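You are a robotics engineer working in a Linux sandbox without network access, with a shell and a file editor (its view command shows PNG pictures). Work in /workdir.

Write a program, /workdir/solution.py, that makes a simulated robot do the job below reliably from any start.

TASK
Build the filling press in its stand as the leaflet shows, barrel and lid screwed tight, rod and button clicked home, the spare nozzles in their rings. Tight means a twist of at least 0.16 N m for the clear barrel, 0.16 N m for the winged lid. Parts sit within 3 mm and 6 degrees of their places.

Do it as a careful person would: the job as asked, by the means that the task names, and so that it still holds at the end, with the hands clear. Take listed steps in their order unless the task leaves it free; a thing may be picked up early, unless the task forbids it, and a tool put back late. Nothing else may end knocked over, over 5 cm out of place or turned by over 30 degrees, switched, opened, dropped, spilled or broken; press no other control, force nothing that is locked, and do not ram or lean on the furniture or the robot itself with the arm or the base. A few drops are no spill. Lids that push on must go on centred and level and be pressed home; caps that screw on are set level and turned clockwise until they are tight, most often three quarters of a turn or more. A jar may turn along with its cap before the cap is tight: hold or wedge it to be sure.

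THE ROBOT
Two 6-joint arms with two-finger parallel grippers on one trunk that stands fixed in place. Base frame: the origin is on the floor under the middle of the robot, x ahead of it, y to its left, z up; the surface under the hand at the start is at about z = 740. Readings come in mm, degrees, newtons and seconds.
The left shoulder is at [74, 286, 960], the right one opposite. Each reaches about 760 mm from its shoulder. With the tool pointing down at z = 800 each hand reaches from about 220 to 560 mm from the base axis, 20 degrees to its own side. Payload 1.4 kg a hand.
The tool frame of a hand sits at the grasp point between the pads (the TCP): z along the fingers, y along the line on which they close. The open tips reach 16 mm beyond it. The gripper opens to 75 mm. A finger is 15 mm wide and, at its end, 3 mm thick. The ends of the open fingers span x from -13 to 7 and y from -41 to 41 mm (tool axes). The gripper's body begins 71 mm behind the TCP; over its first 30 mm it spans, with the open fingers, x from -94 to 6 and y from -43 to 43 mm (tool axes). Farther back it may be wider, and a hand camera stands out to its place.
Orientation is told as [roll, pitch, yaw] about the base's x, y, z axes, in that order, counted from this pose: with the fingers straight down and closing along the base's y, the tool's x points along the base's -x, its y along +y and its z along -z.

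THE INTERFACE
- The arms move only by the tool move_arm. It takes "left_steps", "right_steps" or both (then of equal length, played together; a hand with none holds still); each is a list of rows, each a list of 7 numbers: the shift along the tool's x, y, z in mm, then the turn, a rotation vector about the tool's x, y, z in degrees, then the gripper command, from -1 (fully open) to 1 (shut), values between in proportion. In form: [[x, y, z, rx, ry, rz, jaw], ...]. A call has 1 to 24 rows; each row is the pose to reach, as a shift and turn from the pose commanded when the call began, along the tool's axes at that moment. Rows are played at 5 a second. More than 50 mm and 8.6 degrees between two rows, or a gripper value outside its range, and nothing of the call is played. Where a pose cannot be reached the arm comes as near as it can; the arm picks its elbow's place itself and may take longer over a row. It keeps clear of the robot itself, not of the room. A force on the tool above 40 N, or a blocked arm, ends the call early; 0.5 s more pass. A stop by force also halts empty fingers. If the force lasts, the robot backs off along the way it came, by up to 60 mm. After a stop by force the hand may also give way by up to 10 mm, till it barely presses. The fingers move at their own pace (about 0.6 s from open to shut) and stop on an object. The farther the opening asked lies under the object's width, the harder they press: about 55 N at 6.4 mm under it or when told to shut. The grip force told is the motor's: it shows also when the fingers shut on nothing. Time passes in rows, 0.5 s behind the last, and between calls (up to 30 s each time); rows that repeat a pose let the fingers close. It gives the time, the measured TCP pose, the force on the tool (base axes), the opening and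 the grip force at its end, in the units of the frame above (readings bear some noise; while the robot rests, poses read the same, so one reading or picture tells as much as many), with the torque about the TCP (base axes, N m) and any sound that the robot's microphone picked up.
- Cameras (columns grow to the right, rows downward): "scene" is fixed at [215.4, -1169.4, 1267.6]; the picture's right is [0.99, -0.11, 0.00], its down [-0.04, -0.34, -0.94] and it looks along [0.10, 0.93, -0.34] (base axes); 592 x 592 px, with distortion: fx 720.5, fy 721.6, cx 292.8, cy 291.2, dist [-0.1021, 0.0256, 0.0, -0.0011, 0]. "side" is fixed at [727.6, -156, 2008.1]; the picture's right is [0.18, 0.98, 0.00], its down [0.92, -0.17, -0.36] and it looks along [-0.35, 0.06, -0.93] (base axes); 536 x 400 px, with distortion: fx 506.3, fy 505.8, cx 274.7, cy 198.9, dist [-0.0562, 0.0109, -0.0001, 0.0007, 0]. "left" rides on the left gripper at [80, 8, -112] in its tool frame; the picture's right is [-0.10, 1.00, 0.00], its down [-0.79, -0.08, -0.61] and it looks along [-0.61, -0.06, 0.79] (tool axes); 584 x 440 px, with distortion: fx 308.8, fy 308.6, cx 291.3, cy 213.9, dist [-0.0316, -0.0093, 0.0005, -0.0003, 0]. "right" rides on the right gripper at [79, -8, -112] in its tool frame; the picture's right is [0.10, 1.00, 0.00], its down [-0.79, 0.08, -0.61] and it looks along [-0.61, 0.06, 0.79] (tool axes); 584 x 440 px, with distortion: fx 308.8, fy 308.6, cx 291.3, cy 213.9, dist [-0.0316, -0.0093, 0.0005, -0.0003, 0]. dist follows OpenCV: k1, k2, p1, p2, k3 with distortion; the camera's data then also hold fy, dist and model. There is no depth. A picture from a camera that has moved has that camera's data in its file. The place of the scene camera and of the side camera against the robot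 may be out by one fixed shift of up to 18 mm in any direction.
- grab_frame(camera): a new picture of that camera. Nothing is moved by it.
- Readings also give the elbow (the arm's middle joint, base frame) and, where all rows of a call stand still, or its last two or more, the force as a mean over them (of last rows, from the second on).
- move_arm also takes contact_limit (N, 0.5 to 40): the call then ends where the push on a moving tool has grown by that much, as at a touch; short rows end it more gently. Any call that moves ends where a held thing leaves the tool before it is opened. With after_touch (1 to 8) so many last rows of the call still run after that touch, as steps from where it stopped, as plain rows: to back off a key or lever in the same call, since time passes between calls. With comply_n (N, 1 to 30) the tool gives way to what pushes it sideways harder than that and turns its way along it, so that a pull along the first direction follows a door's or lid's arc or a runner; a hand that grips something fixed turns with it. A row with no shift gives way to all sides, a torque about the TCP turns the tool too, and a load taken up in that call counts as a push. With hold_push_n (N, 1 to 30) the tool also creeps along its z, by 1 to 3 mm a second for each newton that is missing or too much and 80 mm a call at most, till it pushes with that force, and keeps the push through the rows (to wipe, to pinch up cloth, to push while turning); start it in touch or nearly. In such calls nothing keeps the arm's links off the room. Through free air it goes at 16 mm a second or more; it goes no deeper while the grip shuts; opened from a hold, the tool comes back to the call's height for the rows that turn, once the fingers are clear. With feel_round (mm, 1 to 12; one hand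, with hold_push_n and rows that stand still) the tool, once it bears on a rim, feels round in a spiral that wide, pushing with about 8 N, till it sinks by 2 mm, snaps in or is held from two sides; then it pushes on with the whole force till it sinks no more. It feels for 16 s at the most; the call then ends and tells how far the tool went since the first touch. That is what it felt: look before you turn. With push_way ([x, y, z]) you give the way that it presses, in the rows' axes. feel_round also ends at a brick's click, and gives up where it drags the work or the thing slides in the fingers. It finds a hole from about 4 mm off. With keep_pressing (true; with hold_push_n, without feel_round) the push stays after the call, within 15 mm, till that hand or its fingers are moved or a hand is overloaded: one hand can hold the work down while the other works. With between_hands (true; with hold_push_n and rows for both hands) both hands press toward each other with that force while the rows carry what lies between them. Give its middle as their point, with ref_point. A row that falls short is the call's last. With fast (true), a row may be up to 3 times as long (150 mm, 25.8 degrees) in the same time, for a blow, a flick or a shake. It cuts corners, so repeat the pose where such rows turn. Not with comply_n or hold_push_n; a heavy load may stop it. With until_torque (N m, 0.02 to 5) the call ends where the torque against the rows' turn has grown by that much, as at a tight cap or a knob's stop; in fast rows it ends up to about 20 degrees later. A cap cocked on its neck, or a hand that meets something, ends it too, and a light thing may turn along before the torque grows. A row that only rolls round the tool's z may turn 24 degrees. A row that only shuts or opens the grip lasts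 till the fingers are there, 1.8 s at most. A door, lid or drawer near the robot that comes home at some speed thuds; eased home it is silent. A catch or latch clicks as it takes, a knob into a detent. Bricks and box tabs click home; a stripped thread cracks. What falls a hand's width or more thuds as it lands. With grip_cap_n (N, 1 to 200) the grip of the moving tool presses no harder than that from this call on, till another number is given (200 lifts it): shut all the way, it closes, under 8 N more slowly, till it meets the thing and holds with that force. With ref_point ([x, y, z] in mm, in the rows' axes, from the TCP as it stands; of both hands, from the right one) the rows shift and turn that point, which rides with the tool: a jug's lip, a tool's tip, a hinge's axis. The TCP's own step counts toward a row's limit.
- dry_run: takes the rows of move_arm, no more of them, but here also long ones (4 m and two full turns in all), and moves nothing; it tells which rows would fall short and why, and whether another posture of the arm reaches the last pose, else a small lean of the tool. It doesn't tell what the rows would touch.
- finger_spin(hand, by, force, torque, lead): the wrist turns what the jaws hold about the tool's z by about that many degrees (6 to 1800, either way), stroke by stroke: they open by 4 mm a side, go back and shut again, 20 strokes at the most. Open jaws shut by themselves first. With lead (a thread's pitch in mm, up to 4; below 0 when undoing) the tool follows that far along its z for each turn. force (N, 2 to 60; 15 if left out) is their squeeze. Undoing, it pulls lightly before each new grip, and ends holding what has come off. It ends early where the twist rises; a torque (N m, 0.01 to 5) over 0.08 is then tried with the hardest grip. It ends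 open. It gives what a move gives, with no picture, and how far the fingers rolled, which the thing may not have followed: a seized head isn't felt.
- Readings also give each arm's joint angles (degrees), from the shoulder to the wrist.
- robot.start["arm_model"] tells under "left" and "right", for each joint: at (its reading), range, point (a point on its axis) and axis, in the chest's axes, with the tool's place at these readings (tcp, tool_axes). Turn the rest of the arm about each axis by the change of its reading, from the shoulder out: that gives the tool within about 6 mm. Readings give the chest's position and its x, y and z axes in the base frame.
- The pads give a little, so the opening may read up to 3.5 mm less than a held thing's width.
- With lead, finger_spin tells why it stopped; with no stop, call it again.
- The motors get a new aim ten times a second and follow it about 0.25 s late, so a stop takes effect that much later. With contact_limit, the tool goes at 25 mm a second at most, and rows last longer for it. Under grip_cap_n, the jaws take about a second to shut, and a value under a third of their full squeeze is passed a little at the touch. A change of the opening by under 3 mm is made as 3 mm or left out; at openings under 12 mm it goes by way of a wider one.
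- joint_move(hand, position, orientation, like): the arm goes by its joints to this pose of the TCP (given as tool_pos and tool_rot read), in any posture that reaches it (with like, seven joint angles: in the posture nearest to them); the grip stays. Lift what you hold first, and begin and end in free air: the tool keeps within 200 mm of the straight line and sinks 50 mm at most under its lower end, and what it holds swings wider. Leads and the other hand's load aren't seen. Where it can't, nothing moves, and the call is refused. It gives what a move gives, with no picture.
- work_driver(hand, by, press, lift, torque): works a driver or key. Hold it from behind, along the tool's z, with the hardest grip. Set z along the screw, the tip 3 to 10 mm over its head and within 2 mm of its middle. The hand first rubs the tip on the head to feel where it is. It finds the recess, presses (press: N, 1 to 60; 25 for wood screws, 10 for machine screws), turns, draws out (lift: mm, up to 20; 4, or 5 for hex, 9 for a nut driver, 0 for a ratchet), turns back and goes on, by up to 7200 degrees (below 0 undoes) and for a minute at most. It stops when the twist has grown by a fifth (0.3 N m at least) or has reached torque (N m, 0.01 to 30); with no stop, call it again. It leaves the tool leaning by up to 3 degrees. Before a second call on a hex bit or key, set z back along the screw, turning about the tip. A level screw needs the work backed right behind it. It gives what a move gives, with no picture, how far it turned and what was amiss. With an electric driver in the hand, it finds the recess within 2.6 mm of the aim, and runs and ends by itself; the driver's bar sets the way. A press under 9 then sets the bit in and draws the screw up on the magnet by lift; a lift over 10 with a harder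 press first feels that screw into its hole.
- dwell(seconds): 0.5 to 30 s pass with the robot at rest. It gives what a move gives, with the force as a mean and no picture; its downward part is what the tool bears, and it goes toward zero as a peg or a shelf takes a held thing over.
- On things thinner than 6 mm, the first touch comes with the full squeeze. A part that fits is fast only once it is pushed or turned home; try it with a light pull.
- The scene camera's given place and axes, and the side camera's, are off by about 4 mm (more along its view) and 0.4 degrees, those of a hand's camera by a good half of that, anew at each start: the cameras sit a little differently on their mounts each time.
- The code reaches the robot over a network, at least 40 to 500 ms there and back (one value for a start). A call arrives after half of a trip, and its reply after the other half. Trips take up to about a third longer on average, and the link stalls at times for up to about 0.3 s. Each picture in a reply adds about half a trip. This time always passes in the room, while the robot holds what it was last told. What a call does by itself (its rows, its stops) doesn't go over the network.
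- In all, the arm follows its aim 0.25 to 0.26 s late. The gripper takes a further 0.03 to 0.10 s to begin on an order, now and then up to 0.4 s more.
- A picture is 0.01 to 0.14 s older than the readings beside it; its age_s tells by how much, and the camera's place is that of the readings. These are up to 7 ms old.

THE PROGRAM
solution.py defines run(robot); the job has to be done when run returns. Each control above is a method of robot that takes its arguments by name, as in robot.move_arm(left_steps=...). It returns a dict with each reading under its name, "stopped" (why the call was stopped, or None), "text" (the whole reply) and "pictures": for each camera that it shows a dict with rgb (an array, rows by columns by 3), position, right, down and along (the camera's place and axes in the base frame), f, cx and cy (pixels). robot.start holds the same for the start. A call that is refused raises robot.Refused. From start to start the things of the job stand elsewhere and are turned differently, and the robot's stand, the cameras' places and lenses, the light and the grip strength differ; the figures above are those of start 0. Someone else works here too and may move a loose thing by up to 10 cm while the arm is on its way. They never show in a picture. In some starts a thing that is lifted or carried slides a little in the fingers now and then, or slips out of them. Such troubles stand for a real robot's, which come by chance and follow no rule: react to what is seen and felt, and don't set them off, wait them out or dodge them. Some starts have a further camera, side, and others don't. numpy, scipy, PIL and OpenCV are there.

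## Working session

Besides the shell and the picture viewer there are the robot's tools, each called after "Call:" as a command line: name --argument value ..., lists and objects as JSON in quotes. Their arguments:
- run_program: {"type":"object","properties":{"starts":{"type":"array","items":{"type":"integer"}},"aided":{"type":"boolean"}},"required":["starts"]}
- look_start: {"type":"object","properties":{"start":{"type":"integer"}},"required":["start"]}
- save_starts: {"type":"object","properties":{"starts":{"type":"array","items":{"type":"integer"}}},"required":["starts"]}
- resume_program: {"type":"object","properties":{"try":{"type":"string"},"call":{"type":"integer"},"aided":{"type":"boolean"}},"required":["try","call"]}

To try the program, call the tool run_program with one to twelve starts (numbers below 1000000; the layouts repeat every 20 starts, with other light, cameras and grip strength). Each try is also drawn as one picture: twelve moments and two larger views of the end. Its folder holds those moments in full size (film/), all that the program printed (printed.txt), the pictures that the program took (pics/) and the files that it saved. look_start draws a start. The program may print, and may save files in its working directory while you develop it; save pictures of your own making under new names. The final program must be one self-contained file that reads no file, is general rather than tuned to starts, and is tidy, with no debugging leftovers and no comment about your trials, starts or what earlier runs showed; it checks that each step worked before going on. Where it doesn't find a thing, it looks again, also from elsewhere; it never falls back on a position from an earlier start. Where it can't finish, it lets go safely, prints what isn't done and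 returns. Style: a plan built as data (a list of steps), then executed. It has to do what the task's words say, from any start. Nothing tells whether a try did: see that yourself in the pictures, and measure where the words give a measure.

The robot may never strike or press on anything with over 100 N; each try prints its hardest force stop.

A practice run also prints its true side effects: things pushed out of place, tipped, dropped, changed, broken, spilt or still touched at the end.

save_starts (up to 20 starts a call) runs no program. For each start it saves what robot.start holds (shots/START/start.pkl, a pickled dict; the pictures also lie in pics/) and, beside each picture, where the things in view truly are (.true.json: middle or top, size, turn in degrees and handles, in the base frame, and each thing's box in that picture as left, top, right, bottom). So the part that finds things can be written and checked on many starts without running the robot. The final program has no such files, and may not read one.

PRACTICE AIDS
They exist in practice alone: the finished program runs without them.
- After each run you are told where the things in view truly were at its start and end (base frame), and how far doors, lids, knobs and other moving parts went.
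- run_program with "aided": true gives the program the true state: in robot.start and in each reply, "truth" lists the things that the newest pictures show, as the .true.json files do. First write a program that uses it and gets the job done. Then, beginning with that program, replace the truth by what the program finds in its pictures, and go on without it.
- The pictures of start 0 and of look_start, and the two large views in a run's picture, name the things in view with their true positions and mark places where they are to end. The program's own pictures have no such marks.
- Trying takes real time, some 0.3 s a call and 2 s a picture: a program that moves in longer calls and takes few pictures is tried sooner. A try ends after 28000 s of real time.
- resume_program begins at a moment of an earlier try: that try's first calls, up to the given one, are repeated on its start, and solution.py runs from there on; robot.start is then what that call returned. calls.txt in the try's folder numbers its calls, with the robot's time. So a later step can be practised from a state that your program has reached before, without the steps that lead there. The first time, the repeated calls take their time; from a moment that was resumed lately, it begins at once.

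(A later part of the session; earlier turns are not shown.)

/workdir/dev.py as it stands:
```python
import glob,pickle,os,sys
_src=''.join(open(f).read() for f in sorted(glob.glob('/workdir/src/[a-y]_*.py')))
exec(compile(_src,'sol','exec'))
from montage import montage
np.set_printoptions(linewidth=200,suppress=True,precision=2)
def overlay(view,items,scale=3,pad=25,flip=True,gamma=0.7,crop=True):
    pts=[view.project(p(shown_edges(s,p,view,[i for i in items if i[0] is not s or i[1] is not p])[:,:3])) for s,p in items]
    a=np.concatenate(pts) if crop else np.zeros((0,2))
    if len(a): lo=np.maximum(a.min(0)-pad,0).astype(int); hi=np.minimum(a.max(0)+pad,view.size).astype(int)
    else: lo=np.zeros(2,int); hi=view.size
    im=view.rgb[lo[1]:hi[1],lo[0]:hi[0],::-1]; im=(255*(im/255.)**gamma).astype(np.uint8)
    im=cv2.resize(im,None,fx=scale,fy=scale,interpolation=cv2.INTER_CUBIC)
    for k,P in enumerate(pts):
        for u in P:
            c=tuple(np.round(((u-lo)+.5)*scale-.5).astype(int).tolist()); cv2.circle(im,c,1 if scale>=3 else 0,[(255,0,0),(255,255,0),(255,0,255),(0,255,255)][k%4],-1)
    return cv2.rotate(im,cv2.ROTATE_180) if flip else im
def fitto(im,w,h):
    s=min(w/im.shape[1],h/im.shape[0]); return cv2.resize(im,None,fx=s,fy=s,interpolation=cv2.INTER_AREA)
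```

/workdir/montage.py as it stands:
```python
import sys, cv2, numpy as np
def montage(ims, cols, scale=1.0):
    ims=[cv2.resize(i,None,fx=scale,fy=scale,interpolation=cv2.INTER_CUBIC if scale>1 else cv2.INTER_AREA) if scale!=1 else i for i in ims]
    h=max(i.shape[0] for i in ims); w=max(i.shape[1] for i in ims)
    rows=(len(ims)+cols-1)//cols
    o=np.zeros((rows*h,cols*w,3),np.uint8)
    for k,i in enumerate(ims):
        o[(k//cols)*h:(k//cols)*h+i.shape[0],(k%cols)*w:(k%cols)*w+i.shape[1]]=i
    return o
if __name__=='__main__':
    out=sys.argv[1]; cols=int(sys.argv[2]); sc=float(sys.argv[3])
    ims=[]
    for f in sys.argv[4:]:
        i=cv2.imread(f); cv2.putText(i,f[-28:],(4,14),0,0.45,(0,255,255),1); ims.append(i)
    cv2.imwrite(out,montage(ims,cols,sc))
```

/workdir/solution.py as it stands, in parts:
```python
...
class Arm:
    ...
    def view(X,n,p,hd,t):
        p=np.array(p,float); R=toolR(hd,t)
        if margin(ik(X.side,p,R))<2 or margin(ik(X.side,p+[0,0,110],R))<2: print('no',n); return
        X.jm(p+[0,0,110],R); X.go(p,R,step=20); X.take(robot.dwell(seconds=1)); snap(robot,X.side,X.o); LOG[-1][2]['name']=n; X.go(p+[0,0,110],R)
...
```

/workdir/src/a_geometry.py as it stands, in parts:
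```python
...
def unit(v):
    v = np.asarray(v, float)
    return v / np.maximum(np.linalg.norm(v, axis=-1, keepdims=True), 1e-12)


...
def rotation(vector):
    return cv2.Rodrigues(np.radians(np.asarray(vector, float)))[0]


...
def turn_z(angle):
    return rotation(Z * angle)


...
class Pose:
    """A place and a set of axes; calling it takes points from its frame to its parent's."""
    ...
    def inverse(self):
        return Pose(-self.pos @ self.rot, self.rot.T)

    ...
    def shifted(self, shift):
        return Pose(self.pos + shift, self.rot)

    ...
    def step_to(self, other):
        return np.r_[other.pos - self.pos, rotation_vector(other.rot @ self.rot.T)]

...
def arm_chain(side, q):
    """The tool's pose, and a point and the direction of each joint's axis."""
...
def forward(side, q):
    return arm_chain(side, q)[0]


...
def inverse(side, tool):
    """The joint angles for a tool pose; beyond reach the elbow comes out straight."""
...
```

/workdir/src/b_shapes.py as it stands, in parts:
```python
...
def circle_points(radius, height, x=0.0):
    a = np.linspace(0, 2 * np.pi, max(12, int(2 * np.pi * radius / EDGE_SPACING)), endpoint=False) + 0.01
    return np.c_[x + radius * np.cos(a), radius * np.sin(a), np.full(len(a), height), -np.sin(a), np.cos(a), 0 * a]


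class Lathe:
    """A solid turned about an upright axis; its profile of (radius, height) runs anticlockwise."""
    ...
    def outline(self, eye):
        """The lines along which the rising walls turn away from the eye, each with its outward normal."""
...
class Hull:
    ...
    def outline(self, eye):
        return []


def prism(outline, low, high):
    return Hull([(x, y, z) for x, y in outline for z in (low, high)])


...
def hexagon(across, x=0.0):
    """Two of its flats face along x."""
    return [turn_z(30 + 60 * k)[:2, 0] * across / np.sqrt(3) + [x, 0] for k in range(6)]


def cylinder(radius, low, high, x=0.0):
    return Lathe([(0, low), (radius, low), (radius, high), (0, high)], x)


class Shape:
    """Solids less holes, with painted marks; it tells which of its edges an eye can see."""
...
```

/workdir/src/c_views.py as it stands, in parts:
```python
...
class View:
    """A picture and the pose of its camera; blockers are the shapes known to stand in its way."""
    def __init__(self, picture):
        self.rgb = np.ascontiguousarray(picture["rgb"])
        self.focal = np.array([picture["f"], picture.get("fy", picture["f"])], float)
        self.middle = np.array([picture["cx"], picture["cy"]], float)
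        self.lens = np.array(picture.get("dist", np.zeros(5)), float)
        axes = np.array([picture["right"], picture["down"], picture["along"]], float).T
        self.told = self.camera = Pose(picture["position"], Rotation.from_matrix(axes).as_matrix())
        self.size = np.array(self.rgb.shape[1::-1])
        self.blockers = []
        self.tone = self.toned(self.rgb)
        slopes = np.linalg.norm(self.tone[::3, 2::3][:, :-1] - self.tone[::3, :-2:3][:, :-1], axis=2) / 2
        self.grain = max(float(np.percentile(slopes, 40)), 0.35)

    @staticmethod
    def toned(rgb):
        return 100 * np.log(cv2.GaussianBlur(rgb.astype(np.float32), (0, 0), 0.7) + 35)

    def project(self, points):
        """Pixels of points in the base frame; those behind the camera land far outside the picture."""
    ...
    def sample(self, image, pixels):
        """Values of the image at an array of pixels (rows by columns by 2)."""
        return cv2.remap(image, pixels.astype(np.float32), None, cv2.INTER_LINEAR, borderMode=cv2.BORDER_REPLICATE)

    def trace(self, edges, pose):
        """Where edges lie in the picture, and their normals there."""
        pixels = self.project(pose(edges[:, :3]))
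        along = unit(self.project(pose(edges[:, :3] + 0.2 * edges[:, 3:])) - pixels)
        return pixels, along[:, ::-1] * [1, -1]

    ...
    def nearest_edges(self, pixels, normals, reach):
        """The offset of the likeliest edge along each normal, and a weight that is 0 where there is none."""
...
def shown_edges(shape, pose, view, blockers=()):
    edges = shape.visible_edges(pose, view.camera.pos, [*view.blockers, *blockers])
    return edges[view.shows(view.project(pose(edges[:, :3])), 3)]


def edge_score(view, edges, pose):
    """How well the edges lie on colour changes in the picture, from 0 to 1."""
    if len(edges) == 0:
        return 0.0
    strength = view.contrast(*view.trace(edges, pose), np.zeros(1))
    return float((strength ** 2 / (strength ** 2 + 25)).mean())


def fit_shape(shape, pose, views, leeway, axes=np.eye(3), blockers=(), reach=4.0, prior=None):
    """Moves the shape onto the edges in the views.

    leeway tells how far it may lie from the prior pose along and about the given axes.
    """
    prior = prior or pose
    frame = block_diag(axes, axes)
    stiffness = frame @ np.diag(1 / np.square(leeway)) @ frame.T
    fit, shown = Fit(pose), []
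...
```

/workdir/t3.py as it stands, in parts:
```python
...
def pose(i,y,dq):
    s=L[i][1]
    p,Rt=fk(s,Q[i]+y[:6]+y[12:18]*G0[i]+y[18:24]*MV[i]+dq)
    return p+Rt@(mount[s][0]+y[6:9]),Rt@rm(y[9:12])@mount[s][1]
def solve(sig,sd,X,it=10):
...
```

View /workdir/v/a.png

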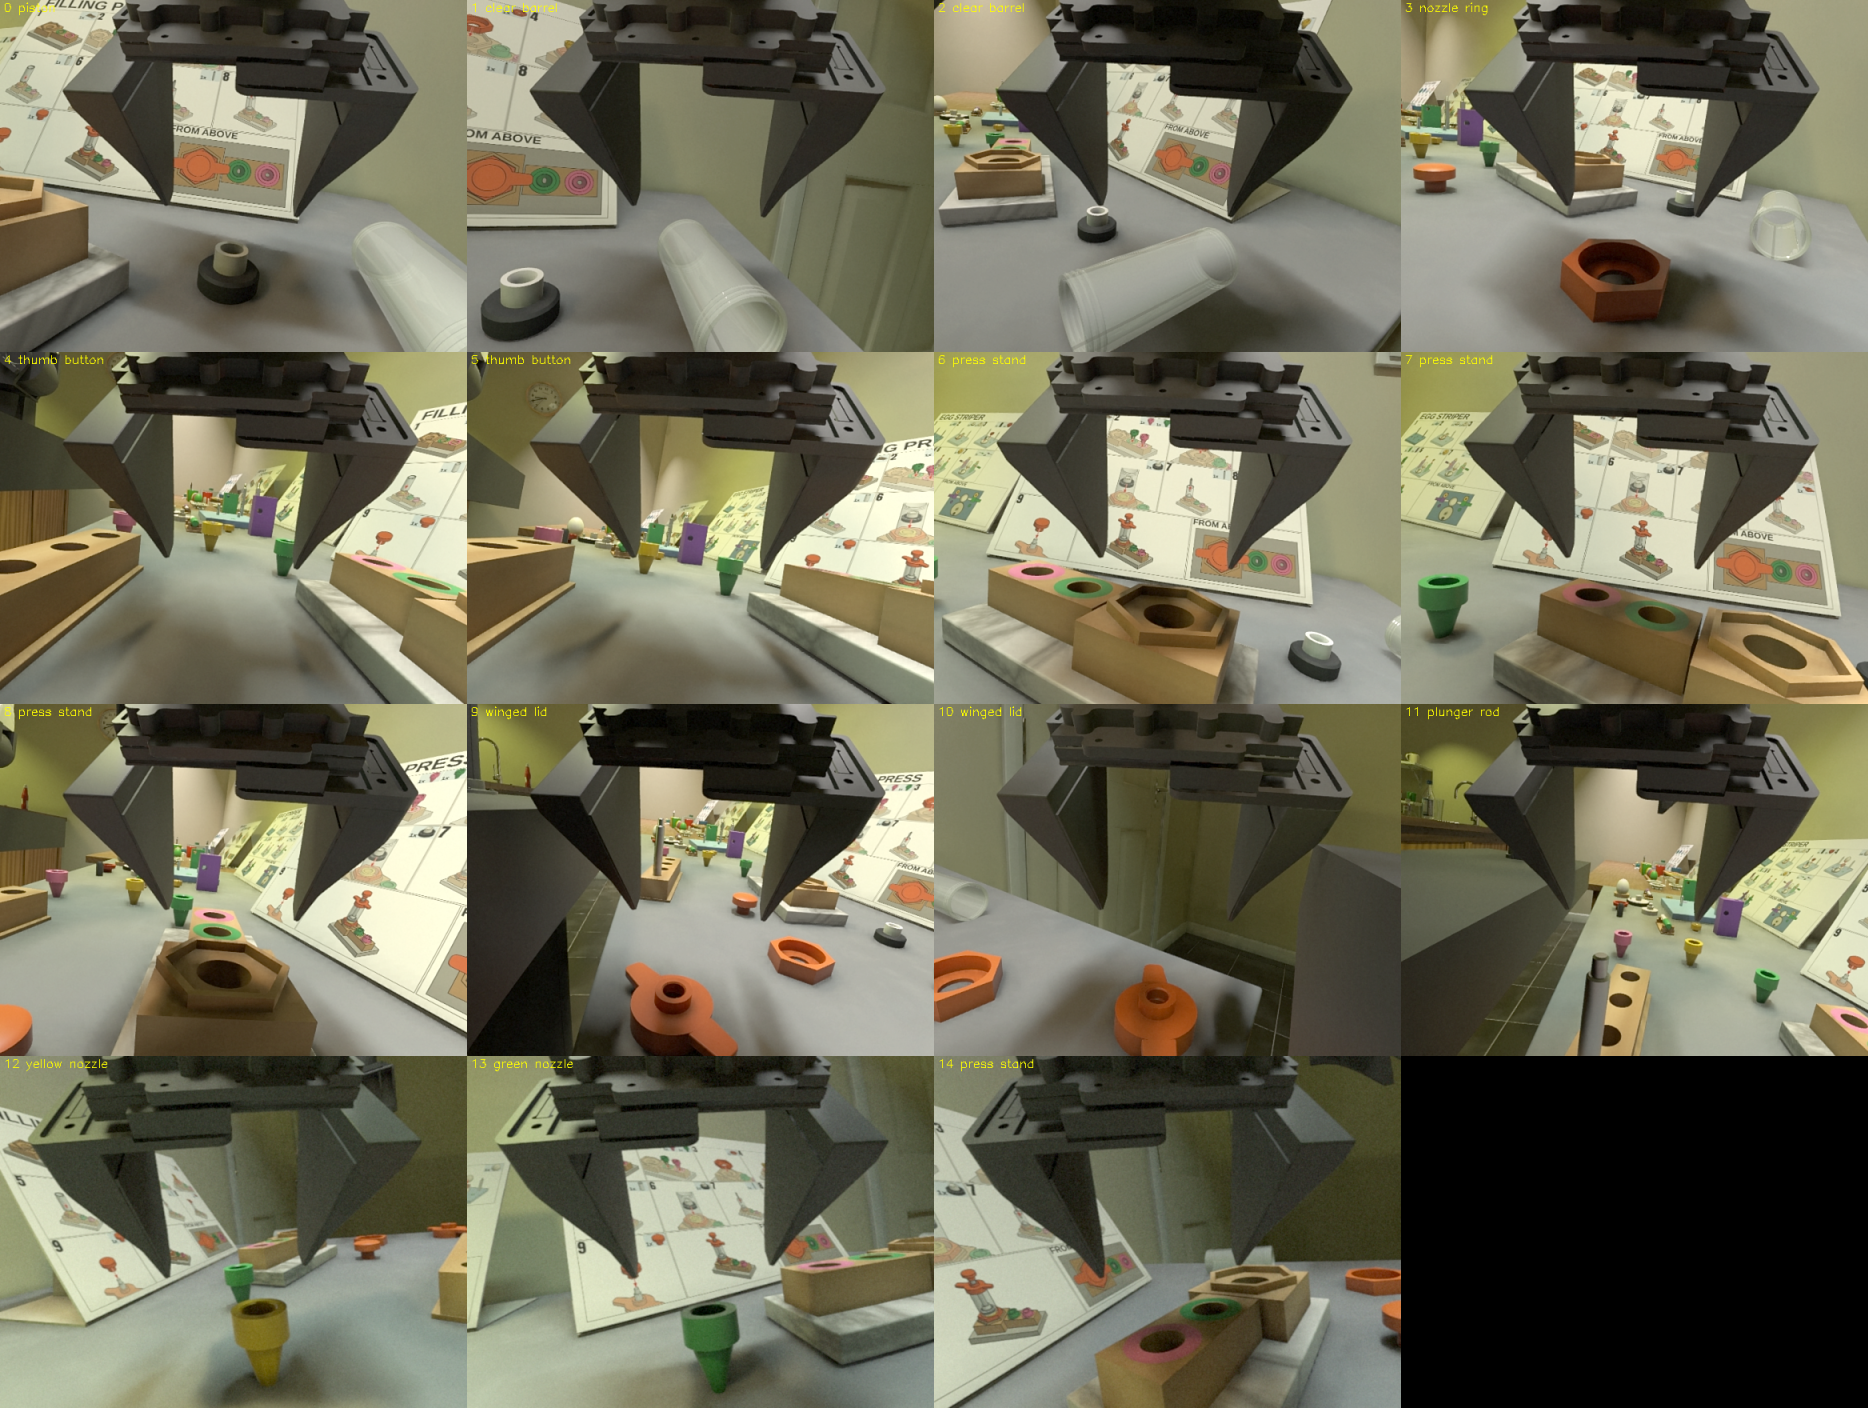

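```bash
cd /workdir; cat > meas.py <<'E'
from dev import *
from scipy.spatial import cKDTree
TH={'right':np.array([0.15,1.65,-1.05,0.35,0.71,-4.43,1.94,-1.03,-0.51,0.12,-0.18,-0.01]),'left':np.array([0.58,0.99,0.35,-1.8,0.25,-2.91,-4.46,0.96,4.52,-0.13,-0.09,-0.01])}
def mount0(s):
    k=SIDES[s]; A=np.array([[-k*0.098,0.995,0],[-0.787,-k*0.077,-0.612],[-0.609,-k*0.06,0.791]]).T
    return Pose([79.5,k*7.8,-111.9],Rotation.from_matrix(A).as_matrix())
def grav(s,q):
    tool,pts,axes=arm_chain(s,q)
    ms=[((pts[1]+pts[2])/2,1.2,1),((pts[2]+pts[3])/2,1.0,2),((pts[3]+pts[4])/2,.45,3),(pts[4]+tool.axis*50,.9,5)]
    return np.array([sum(np.cross(c-pts[k],[0,0,-9.81e-3*m])@axes[k] for c,m,j in ms if j>=k) for k in range(6)])
TH0=pickle.load(open('/workdir/runs/006_start0/ba2.pkl','rb'))[0]
L6=pickle.load(open('/workdir/runs/006_start0/log.pkl','rb'))
def qof(o,s): return inverse(s,Pose(o[s+'_tool_pos'],Rotation.from_euler('xyz',o[s+'_tool_rot'],degrees=True).as_matrix()@TOOL_DOWN))
G0=np.mean([grav(c,qof(o,c)) for o,c,g in L6],0); del L6
def mkview(o,c,g):
    v=View(g['pictures'][c]); y=TH0[24*(c=='left'):][:24]; q=qof(o,c)
    tool=forward(c,q+y[:6]+y[12:18]*(grav(c,q)-G0)); m=mount0(c)
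    v.camera=tool*Pose(m.pos+y[6:9],rotation(y[9:12])@m.rot); v.tool=tool; v.name=g.get('name'); v.side=c
    return v
def load():
    V=[]
    for r,a in (('010',16),('011',0)):
        for o,c,g in pickle.load(open(f'/workdir/runs/{r}_start0/log.pkl','rb'))[a:]:
            if isinstance(o,dict): V.append(mkview(o,c,g))
    return V
TR={t['name']:t for t in __import__('json').load(open('/workdir/shots/0/pics/000_scene.true.json'))['things']}
def fitdims(build,par,sig,pose,views,lee=(2,2,1.0,.3,.3,.3),it=6,reach=(4,3,2.5,2,1.5,1.5)):
    names=list(par); x0=np.array([par[n] for n in names],float); x=x0.copy(); S=np.array([sig.get(n,2.0) for n in names])
    poses=[pose]*len(views)
    for k in range(it):
        sh=build(**dict(zip(names,x))); ds=[]
        for j in range(len(x)):
            y=x.copy(); y[j]+=.1; ds.append(build(**dict(zip(names,y))))
        H=np.diag(1/S**2); g=(x0-x)/S**2; M=[]
        for i,v in enumerate(views):
            f=fit_shape(sh,poses[i],[v],lee,prior=pose,reach=8 if k==0 else 2.5); poses[i]=P=f.pose; M.append(f.match)
            e=shown_edges(sh,P,v)
            if len(e)<10 or (k>1 and f.match<.35): continue
            px,nr=v.trace(e,P); off,w=v.nearest_edges(px,nr,reach[min(k,len(reach)-1)]); w=w/(1+(off/(.4*reach[min(k,len(reach)-1)]))**2)
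            pts=P(e[:,:3]); pull=np.stack([((v.project(pts+.1*a)-px)*nr).sum(1)*10 for a in (X,Y,Z)],1)
            Jp=np.c_[pull,np.radians(np.cross(pts-P.pos,pull))]; Jd=[]
            eye=P.inverse(v.camera.pos)
            for d in ds:
                E=np.concatenate([d.edges]+[l for s in d.solids for l in s.outline(eye)])
                dist,ix=cKDTree(np.c_[E[:,:3],E[:,3:6]*5]).query(np.c_[e[:,:3],e[:,3:]*5]); dd=E[ix,:3]-e[:,:3]; t=unit(E[ix,3:6]+e[:,3:])
                dd-=t*(dd*t).sum(1)[:,None]; dd[np.linalg.norm(dd,axis=1)>.3]=0
                Jd.append(((dd@P.rot.T)*pull).sum(1)*10)
            Jd=np.array(Jd).T
            A=Jp.T@(Jp*w[:,None])+np.diag(1/np.square(lee)); B=Jp.T@(Jd*w[:,None]); gp=Jp.T@(w*off)+P.step_to(pose)/np.square(lee)
            H+=Jd.T@(Jd*w[:,None])-B.T@np.linalg.solve(A,B); g+=Jd.T@(w*off)-B.T@np.linalg.solve(A,gp)
        x+=np.linalg.solve(H,g)
    sd=np.sqrt(np.diag(np.linalg.inv(H)))
    print(' '.join(f'{n}={a:.2f}±{b:.2f}' for n,a,b in zip(names,x,sd)))
    print('match',np.array(M)); print('dpos mean',np.mean([pose.step_to(p) for p in poses],0),'sd',np.std([pose.step_to(p) for p in poses],0))
    return build(**dict(zip(names,x))),poses
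def show(sh,poses,views,out='v/a.png',cols=4,size=440,n=12):
    ims=[fitto(overlay(v,[(sh,p)],scale=5,pad=10),size,size) for v,p in list(zip(views,poses))[-n:]]
    cv2.imwrite(out,montage(ims,cols))
E
cat > t5.py <<'E'
from meas import *
V=load()
import collections; print(collections.Counter(v.name for v in V))
def stand(hx,wo,wi,top,floor,hole,bs,gx,px,rr,rh,nt,nw,n0,n1,bl,bw,bt):
    return Shape([box((-bl,bl),(-bw,bw),(0,bt)),box((hx-bs,hx+bs),(-bs,bs),(bt-1,floor)),prism(hexagon(wo,hx),floor-1,top),box((n0,n1),(-nw,nw),(bt-1,nt))],
      [prism(hexagon(wi,hx),floor,top+5),prism(hexagon(wi,hx),floor,top),cylinder(hole,bt,floor+.01,hx),cylinder(rh,bt,nt+.01,gx),cylinder(rh,bt,nt+.01,px)],[circle_points(rr,nt,gx),circle_points(rr,nt,px)])
par=dict(hx=-45,wo=56,wi=51.5,top=50,floor=45,hole=13.5,bs=31,gx=7,px=45,rr=15,rh=9,nt=45,nw=16,n0=-12,n1=66,bl=90,bw=45,bt=12)
vs=[v for v in V if v.name=='press stand']
P=Pose([446,-48,740],turn_z(84))
show(stand(**par),[P]*len(vs),vs,cols=3,size=600,n=9)
E
python3 t5.py
```

```text
Counter({'press stand': 12, 'thumb button': 8, 'nozzle ring': 7, 'clear barrel': 7, 'winged lid': 7, 'plunger rod': 7, 'yellow nozzle': 7, 'green nozzle': 7, 'piston': 6})
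```

View /workdir/v/a.png

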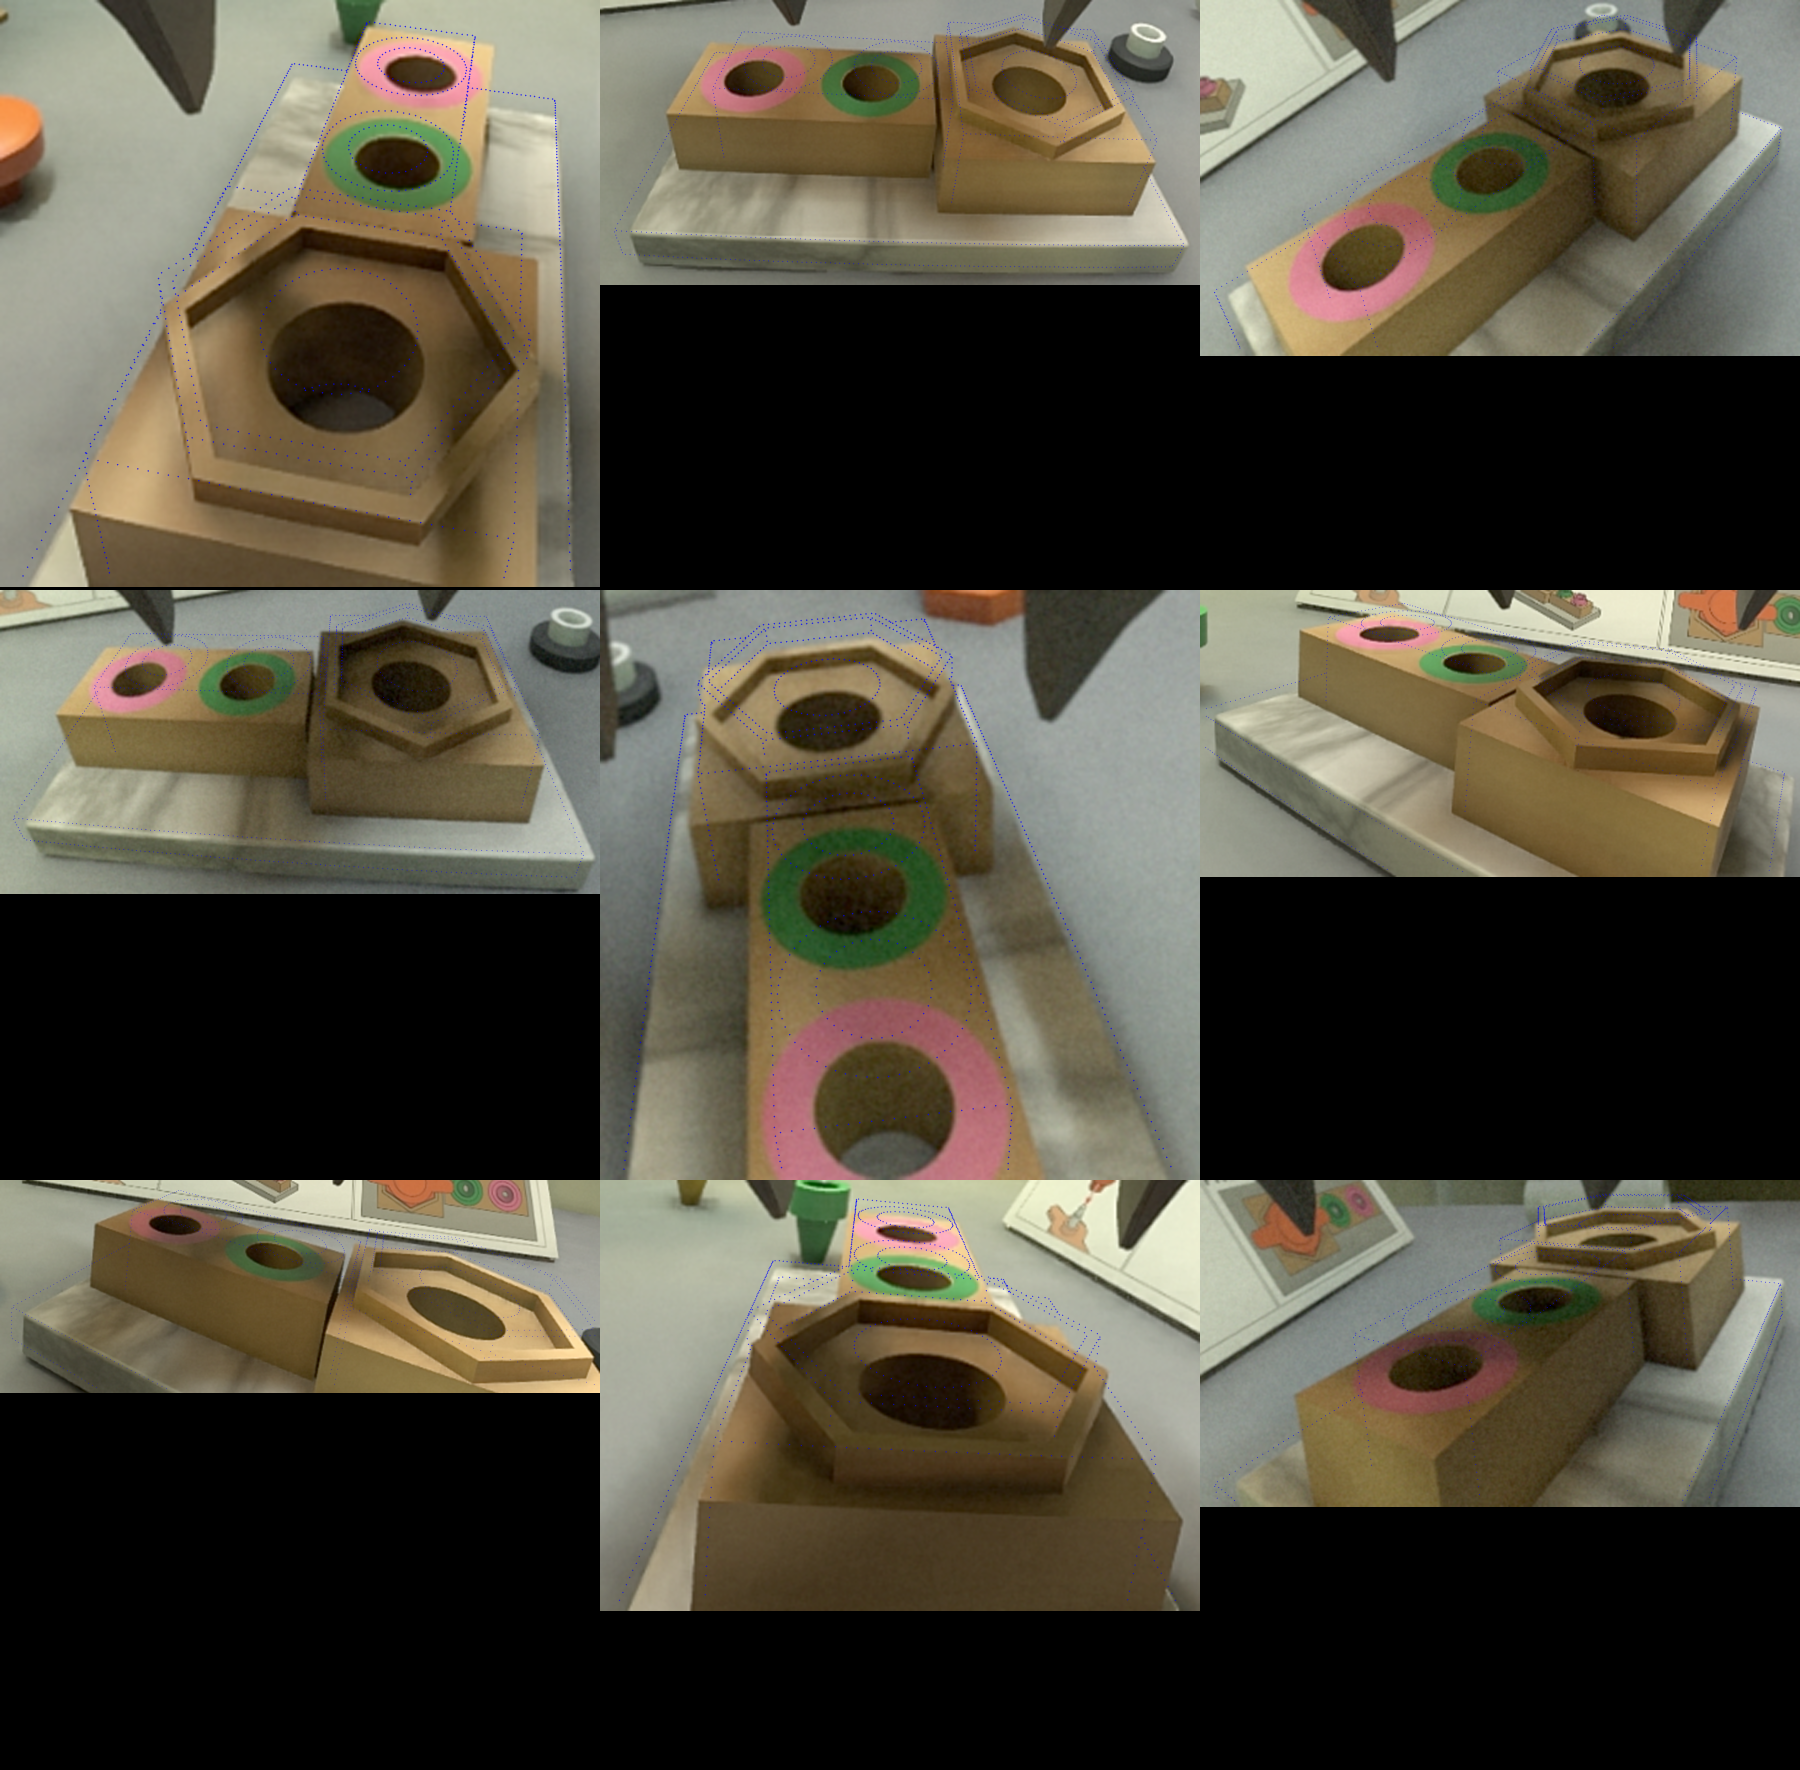

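```bash
cd /workdir; cat > t5.py <<'E'
from meas import *
V=load()
def stand(hx,wo,wi,top,floor,hole,bs,bs2,gx,px,rr,rh,nt,nw,n0,n1,bl,bw,bt):
    return Shape([box((-bl,bl),(-bw,bw),(0,bt)),box((hx-bs,hx+bs),(-bs2,bs2),(bt-1,floor)),prism(hexagon(wo,hx),floor-1,top),box((n0,n1),(-nw,nw),(bt-1,nt))],
      [prism(hexagon(wi,hx),floor,top+5),prism(hexagon(wi,hx),floor,top),cylinder(hole,bt,floor+.01,hx),cylinder(rh,bt,nt+.01,gx),cylinder(rh,bt,nt+.01,px)],[circle_points(rr,nt,gx),circle_points(rr,nt,px)])
par=dict(hx=-45,wo=58,wi=52,top=45,floor=40,hole=13.5,bs=33,bs2=33,gx=10,px=50,rr=16,rh=9,nt=40,nw=18,n0=-11,n1=72,bl=88,bw=44,bt=14)
vs=[v for v in V if v.name=='press stand']
P=Pose([446,-48,740],turn_z(84))
sh,ps=fitdims(stand,par,{k:4 for k in par},P,vs,lee=(1,1,.6,.2,.2,.3),it=10,reach=(10,8,8,6,5,4,3,2,1.5))
show(sh,ps,vs,cols=3,size=500,n=6)
E
time python3 t5.py
```

```text
hx=-44.01±0.08 wo=57.76±0.07 wi=50.83±0.06 top=45.01±0.08 floor=40.27±0.08 hole=13.37±0.04 bs=33.38±0.04 bs2=32.68±0.04 gx=13.08±0.08 px=53.75±0.09 rr=17.24±0.03 rh=9.77±0.03 nt=40.60±0.07 nw=19.29±0.03 n0=-9.44±0.09 n1=76.11±0.11 bl=87.49±0.10 bw=43.44±0.04 bt=13.84±0.06
match [0.79 0.83 0.78 0.54 0.79 0.39 0.42 0.56 0.75 0.46 0.48 0.69]
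dpos mean [-0.77  0.5  -0.59 -0.07  0.08 -0.03] sd [1.4  1.25 0.71 0.12 0.1  0.16]
real	0m35.542s
user	0m33.974s
sys	0m1.578s
```

View /workdir/v/a.png

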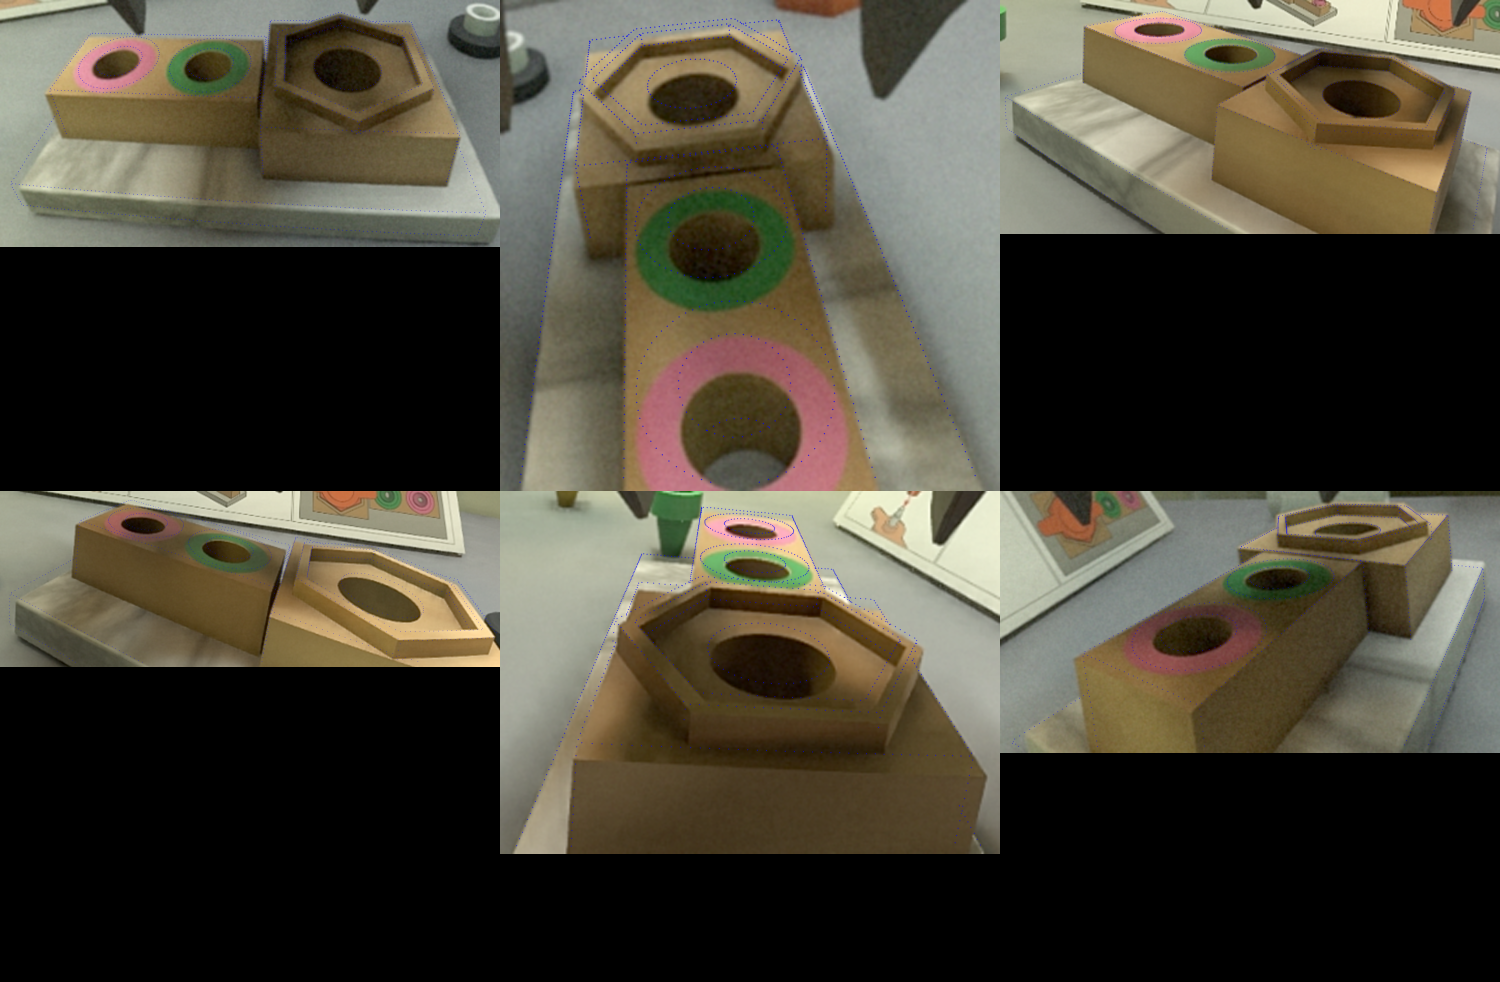

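```bash
cd /workdir; python3 - <<'E'
s=open('src/c_views.py').read()
s=s.replace('''        self.grain = max(float(np.percentile(slopes, 40)), 0.35)
''','''        self.grain = max(float(np.percentile(slopes, 40)), 0.35)
        gx, gy = (cv2.Sobel(self.tone, cv2.CV_32F, *d, scale=1 / 8) for d in ((1, 0), (0, 1)))
        xx, yy, xy = (gx * gx).sum(2), (gy * gy).sum(2), (gx * gy).sum(2)
        self.lines = cv2.GaussianBlur(np.dstack([xx - yy, 2 * xy]) / (xx + yy + (4 * self.grain) ** 2)[..., None], (0, 0), 0.8)
''')
a=s.index('def edge_score'); b=s.index('def fit_shape')
s=s[:a]+'''def shift_scores(shape, pose, view, shifts, blockers=(), most=150):
    """For each shift of the shape, how well its edges line up with those of the picture (up to 1)."""
    edges = shown_edges(shape, pose, view, blockers)
    if len(edges) < 8:
        return None
    edges = edges[np.linspace(0, len(edges) - 1, min(most, len(edges))).astype(int)]
    nx, ny = view.trace(edges, pose)[1].T
    lines = view.sample(view.lines, view.project(pose(edges[:, :3]) + shifts[:, None]))
    return (lines[..., 0] * (nx * nx - ny * ny) + lines[..., 1] * 2 * nx * ny).mean(1)


def grid(radius, step, first=X, second=Y):
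    steps = np.arange(-np.floor(radius / step), np.floor(radius / step) + 1) * step
    return np.array([a * first + b * second for a in steps for b in steps if np.hypot(a, b) <= radius + step / 2])


def best_placing(shape, poses, views, shifts, blockers=()):
    """The best of the poses, shifted by the best of the shifts, and its score."""
    best = poses[0], -1.0
    for pose in poses:
        scores = [shift_scores(shape, pose, view, shifts, blockers) for view in views]
        scores = [s for s in scores if s is not None]
        if scores and (mean := np.mean(scores, 0)).max() > best[1]:
            best = pose.shifted(shifts[mean.argmax()]), float(mean.max())
    return best


'''+s[b:]
open('src/c_views.py','w').write(s)
s=open('meas.py').read()
s=s.replace("f=fit_shape(sh,poses[i],[v],lee,prior=pose,reach=8 if k==0 else 2.5); poses[i]=P=f.pose; M.append(f.match)",
"""P=poses[i]
            if k<3:
                d=unit(P(sh.centre)-v.camera.pos); a=unit(np.cross(d,Z)); P,_=best_placing(sh,[pose.shifted(d*t) for t in (-3,0,3)],[v],grid(7,.7,a,np.cross(d,a)))
            f=fit_shape(sh,P,[v],lee,prior=pose,reach=3); poses[i]=P=f.pose; M.append(f.match)""")
s=s.replace("print('match',np.array(M)); print('dpos mean',np.mean([pose.step_to(p) for p in poses],0),'sd',np.std([pose.step_to(p) for p in poses],0))",
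"print('match',np.array(M)); print('dpos',np.array([pose.step_to(p)[:3] for p in poses]).T.round(1),''.join(v.side[0] for v in views))")
open('meas.py','w').write(s)
E
cat > t5.py <<'E'
from meas import *
V=load()
def stand(hx,wo,wi,top,floor,hole,bs,bs2,gx,px,rr,rh,nt,nw,n0,n1,bl,bw,bt):
    return Shape([box((-bl,bl),(-bw,bw),(0,bt)),box((hx-bs,hx+bs),(-bs2,bs2),(bt-1,floor)),prism(hexagon(wo,hx),floor-1,top),box((n0,n1),(-nw,nw),(bt-1,nt))],
      [prism(hexagon(wi,hx),floor,top+5),prism(hexagon(wi,hx),floor,top),cylinder(hole,bt,floor+.01,hx),cylinder(rh,bt,nt+.01,gx),cylinder(rh,bt,nt+.01,px)],[circle_points(rr,nt,gx),circle_points(rr,nt,px)])
par=dict(hx=-45,wo=58.5,wi=51.5,top=45,floor=40,hole=13.5,bs=33.5,bs2=33.5,gx=13,px=54,rr=17.3,rh=9.8,nt=40,nw=19.5,n0=-9.5,n1=77,bl=89,bw=44.5,bt=14)
vs=[v for v in V if v.name=='press stand']
P=Pose([446,-48,740],turn_z(84))
sh,ps=fitdims(stand,par,{k:4 for k in par},P,vs,lee=(2,2,2,.5,.5,.5),it=6,reach=(6,5,4,3,2,1.5))
show(sh,ps,vs,cols=3,size=450,n=6)
E
time python3 t5.py
```

```text
hx=-44.86±0.09 wo=56.79±0.06 wi=49.71±0.05 top=45.53±0.04 floor=39.82±0.03 hole=13.34±0.03 bs=33.07±0.04 bs2=33.03±0.04 gx=12.48±0.08 px=53.32±0.09 rr=17.32±0.02 rh=9.80±0.02 nt=39.86±0.04 nw=19.46±0.03 n0=-9.97±0.09 n1=75.72±0.10 bl=87.37±0.11 bw=43.64±0.05 bt=13.68±0.04
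match [0.91 0.9  0.9  0.94 0.9  0.88 0.89 0.92 0.9  0.91 0.92 0.88]
dpos [[ 0.6 -1.  -2.5  1.3 -3.2 -2.3 -4.7  0.9 -1.4 -2.2  0.6 -2. ]
 [-1.   1.4  0.5 -3.3  3.4  6.1  2.3  6.3 -0.4  2.3 -2.4  5.5]
 [ 0.8  0.3 -0.  -0.3 -0.3 -0.6 -0.6 -1.  -1.  -1.7 -1.2 -0.9]] rrrrrlllrrrl
real	0m30.610s
user	0m29.133s
sys	0m1.270s
```

```bash
cd /workdir; cat > t5.py <<'E'
from meas import *
V=load()
def ring(af,h,ri,fl,rh): return Shape([prism(hexagon(af),0,h)],[cylinder(ri,fl,h+.01),cylinder(rh,-.01,fl+.01)])
def nozzle(r,h,c,r1,r0,rb): return Shape([Lathe([(0,0),(r0,0),(r1,c),(r,c),(r,h),(rb,h),(rb,c),(0,c)])])
def piston(r,t,rb,h,rs): return Shape([Lathe([(0,0),(r,0),(r,t),(rb,t),(rb,h),(rs,h),(rs,t),(0,t)])])
ims=[]
for name,b,par,fix in (('nozzle ring',ring,dict(af=50,h=15,ri=20.7,fl=3,rh=10),['af']),('yellow nozzle',nozzle,dict(r=13.5,h=38,c=24,r1=9,r0=4,rb=8.5),['h']),('piston',piston,dict(r=17,t=11,rb=9,h=23,rs=6),['r'])):
    vs=[v for v in V if v.name==name]; t=TR[name]
    P=Pose([*t['centre'][:2],740],turn_z(t['yaw'])); print(name)
    sh,ps=fitdims(b,par,{k:.001 for k in fix},P,vs,lee=(3,3,5,.3,.3,1),it=6,reach=(5,4,3,2,1.5))
    ims+=[fitto(overlay(v,[(sh,p)],scale=5,pad=10),330,330) for v,p in list(zip(vs,ps))[-4:]]
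cv2.imwrite('v/a.png',montage(ims,4))
E
time python3 t5.py
```

```text
nozzle ring
af=50.00±0.00 h=14.78±0.07 ri=20.93±0.03 fl=2.88±0.08 rh=10.27±0.04
match [0.96 0.97 0.99 0.93 0.96 0.99 0.95]
dpos [[ 0.2  0.8  1.7  2.5  1.6  1.9  2.2]
 [-2.2 -2.8 -3.6 -2.9 -3.3 -2.8 -3. ]
 [-4.6 -4.3 -4.1 -3.8 -4.3 -4.  -3.6]] rrrrrrr
yellow nozzle
r=12.94±0.09 h=38.00±0.00 c=24.18±0.12 r1=10.37±0.17 r0=3.80±0.16 rb=8.08±0.07
match [0.92 0.9  0.92 0.92 0.96 0.88 0.9 ]
dpos [[ 1.5 -0.1  3.4  1.6  2.1  3.4  3.5]
 [ 0.6 -2.5  1.6 -0.9 -2.6 -1.1  0.3]
 [-0.5 -0.4  0.8 -3.8 -5.7 -5.9 -3.9]] lllllll
piston
r=17.00±0.00 t=9.13±0.11 rb=9.18±0.04 h=21.93±0.13 rs=6.18±0.06
match [0.9  0.92 0.89 0.93 0.92 0.91]
dpos [[-0.6  0.9  2.8  1.2  2.5  2.7]
 [-4.4 -5.  -1.9 -3.3 -3.8 -3.6]
 [-9.5 -8.9 -8.3 -8.8 -9.  -7.4]] rrrrrr
real	0m5.092s
user	0m4.882s
sys	0m0.379s
```

View /workdir/v/a.png

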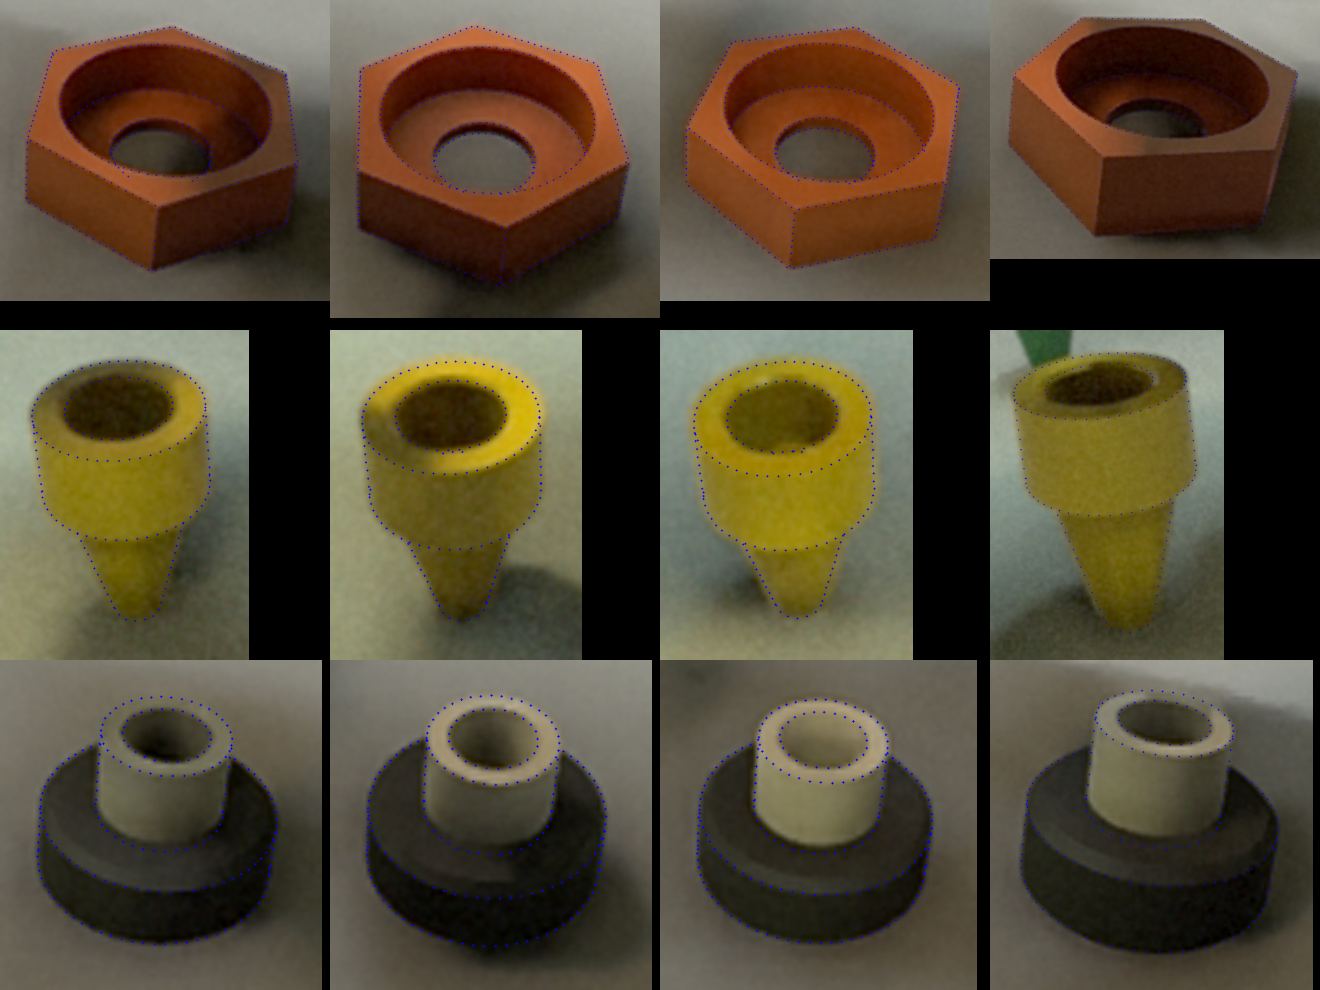

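```bash
cd /workdir; cat > t5.py <<'E'
from meas import *
import dev
V=load()
def ring(af,h,ri,fl,rh): return Shape([prism(hexagon(af),0,h)],[cylinder(ri,fl,h+.01),cylinder(rh,-.01,fl+.01)])
def nozzle(r,h,c,r1,r0,rb): return Shape([Lathe([(0,0),(r0,0),(r1,c),(r,c),(r,h),(rb,h),(rb,c),(0,c)])])
def piston(r,t,rb,h,rs): return Shape([Lathe([(0,0),(r-1,0),(r,1),(r,t-1.2),(r-1.5,t),(rb,t),(rb,h),(rs,h),(rs,t),(0,t)])])
for gam in (1,2.2):
  for v in V:
    v.tone=cv2.GaussianBlur((v.rgb.astype(np.float32)/128)**gam*128/gam,(0,0),.7)
  print('GAMMA',gam)
  for name,b,par,fix in (('nozzle ring',ring,dict(af=50,h=15,ri=20.7,fl=3,rh=10),['af']),('yellow nozzle',nozzle,dict(r=13.5,h=38,c=24,r1=9,r0=4,rb=8.5),['h']),('green nozzle',nozzle,dict(r=13.5,h=38,c=24,r1=9,r0=4,rb=8.5),['h']),('piston',piston,dict(r=17,t=11,rb=9,h=23,rs=6),['r'])):
    vs=[v for v in V if v.name==name]; t=TR[name]
    P=Pose([*t['centre'][:2],740],turn_z(t['yaw'])); print(name)
    sh,ps=fitdims(b,par,{k:.001 for k in fix},P,vs,lee=(4,4,8,.3,.3,1),it=6,reach=(5,4,3,2,1.5))
E
time python3 t5.py | grep -v "^match" | grep -v '^dpos' | grep -v '^ \[.*[^l r]$'
```

```text
GAMMA 1
nozzle ring
af=50.00±0.00 h=14.93±0.07 ri=21.00±0.03 fl=2.88±0.08 rh=10.35±0.04
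 [-5.1 -4.5 -4.5 -3.7 -4.2 -4.3 -3.6]] rrrrrrr
yellow nozzle
r=13.23±0.10 h=38.00±0.00 c=24.04±0.12 r1=10.58±0.17 r0=4.30±0.17 rb=8.34±0.07
 [-4.  -3.6 -3.1 -4.5 -5.6 -5.4 -4.2]] lllllll
green nozzle
r=12.90±0.11 h=38.00±0.00 c=24.43±0.13 r1=10.50±0.16 r0=2.83±0.21 rb=8.25±0.08
 [-2.6 -2.2 -1.9 -4.4 -4.1 -4.4 -4.5]] lllllll
piston
r=17.00±0.00 t=11.61±0.09 rb=9.06±0.04 h=22.88±0.11 rs=6.28±0.05
 [-9.9 -9.7 -8.8 -8.9 -9.4 -8.2]] rrrrrr
GAMMA 2.2
nozzle ring
af=50.00±0.00 h=15.19±0.09 ri=21.11±0.03 fl=2.96±0.11 rh=10.49±0.04
 [-5.9 -5.  -5.3 -4.  -4.2 -5.  -3.9]] rrrrrrr
yellow nozzle
r=13.17±0.16 h=38.00±0.00 c=24.26±0.18 r1=10.53±0.24 r0=4.16±0.26 rb=8.53±0.11
 [-4.  -3.6 -3.5 -3.  -3.7 -2.8 -3.5]] lllllll
green nozzle
r=13.07±0.12 h=38.00±0.00 c=24.35±0.15 r1=10.47±0.19 r0=3.96±0.28 rb=8.68±0.09
 [-4.6 -4.4 -3.9 -4.4 -4.3 -5.1 -4.7]] lllllll
piston
r=17.00±0.00 t=11.63±0.14 rb=8.94±0.04 h=22.81±0.14 rs=6.35±0.05
 [-9.2 -9.  -7.9 -8.  -8.7 -7.7]] rrrrrr
real	0m12.428s
user	0m11.821s
sys	0m0.494s
```

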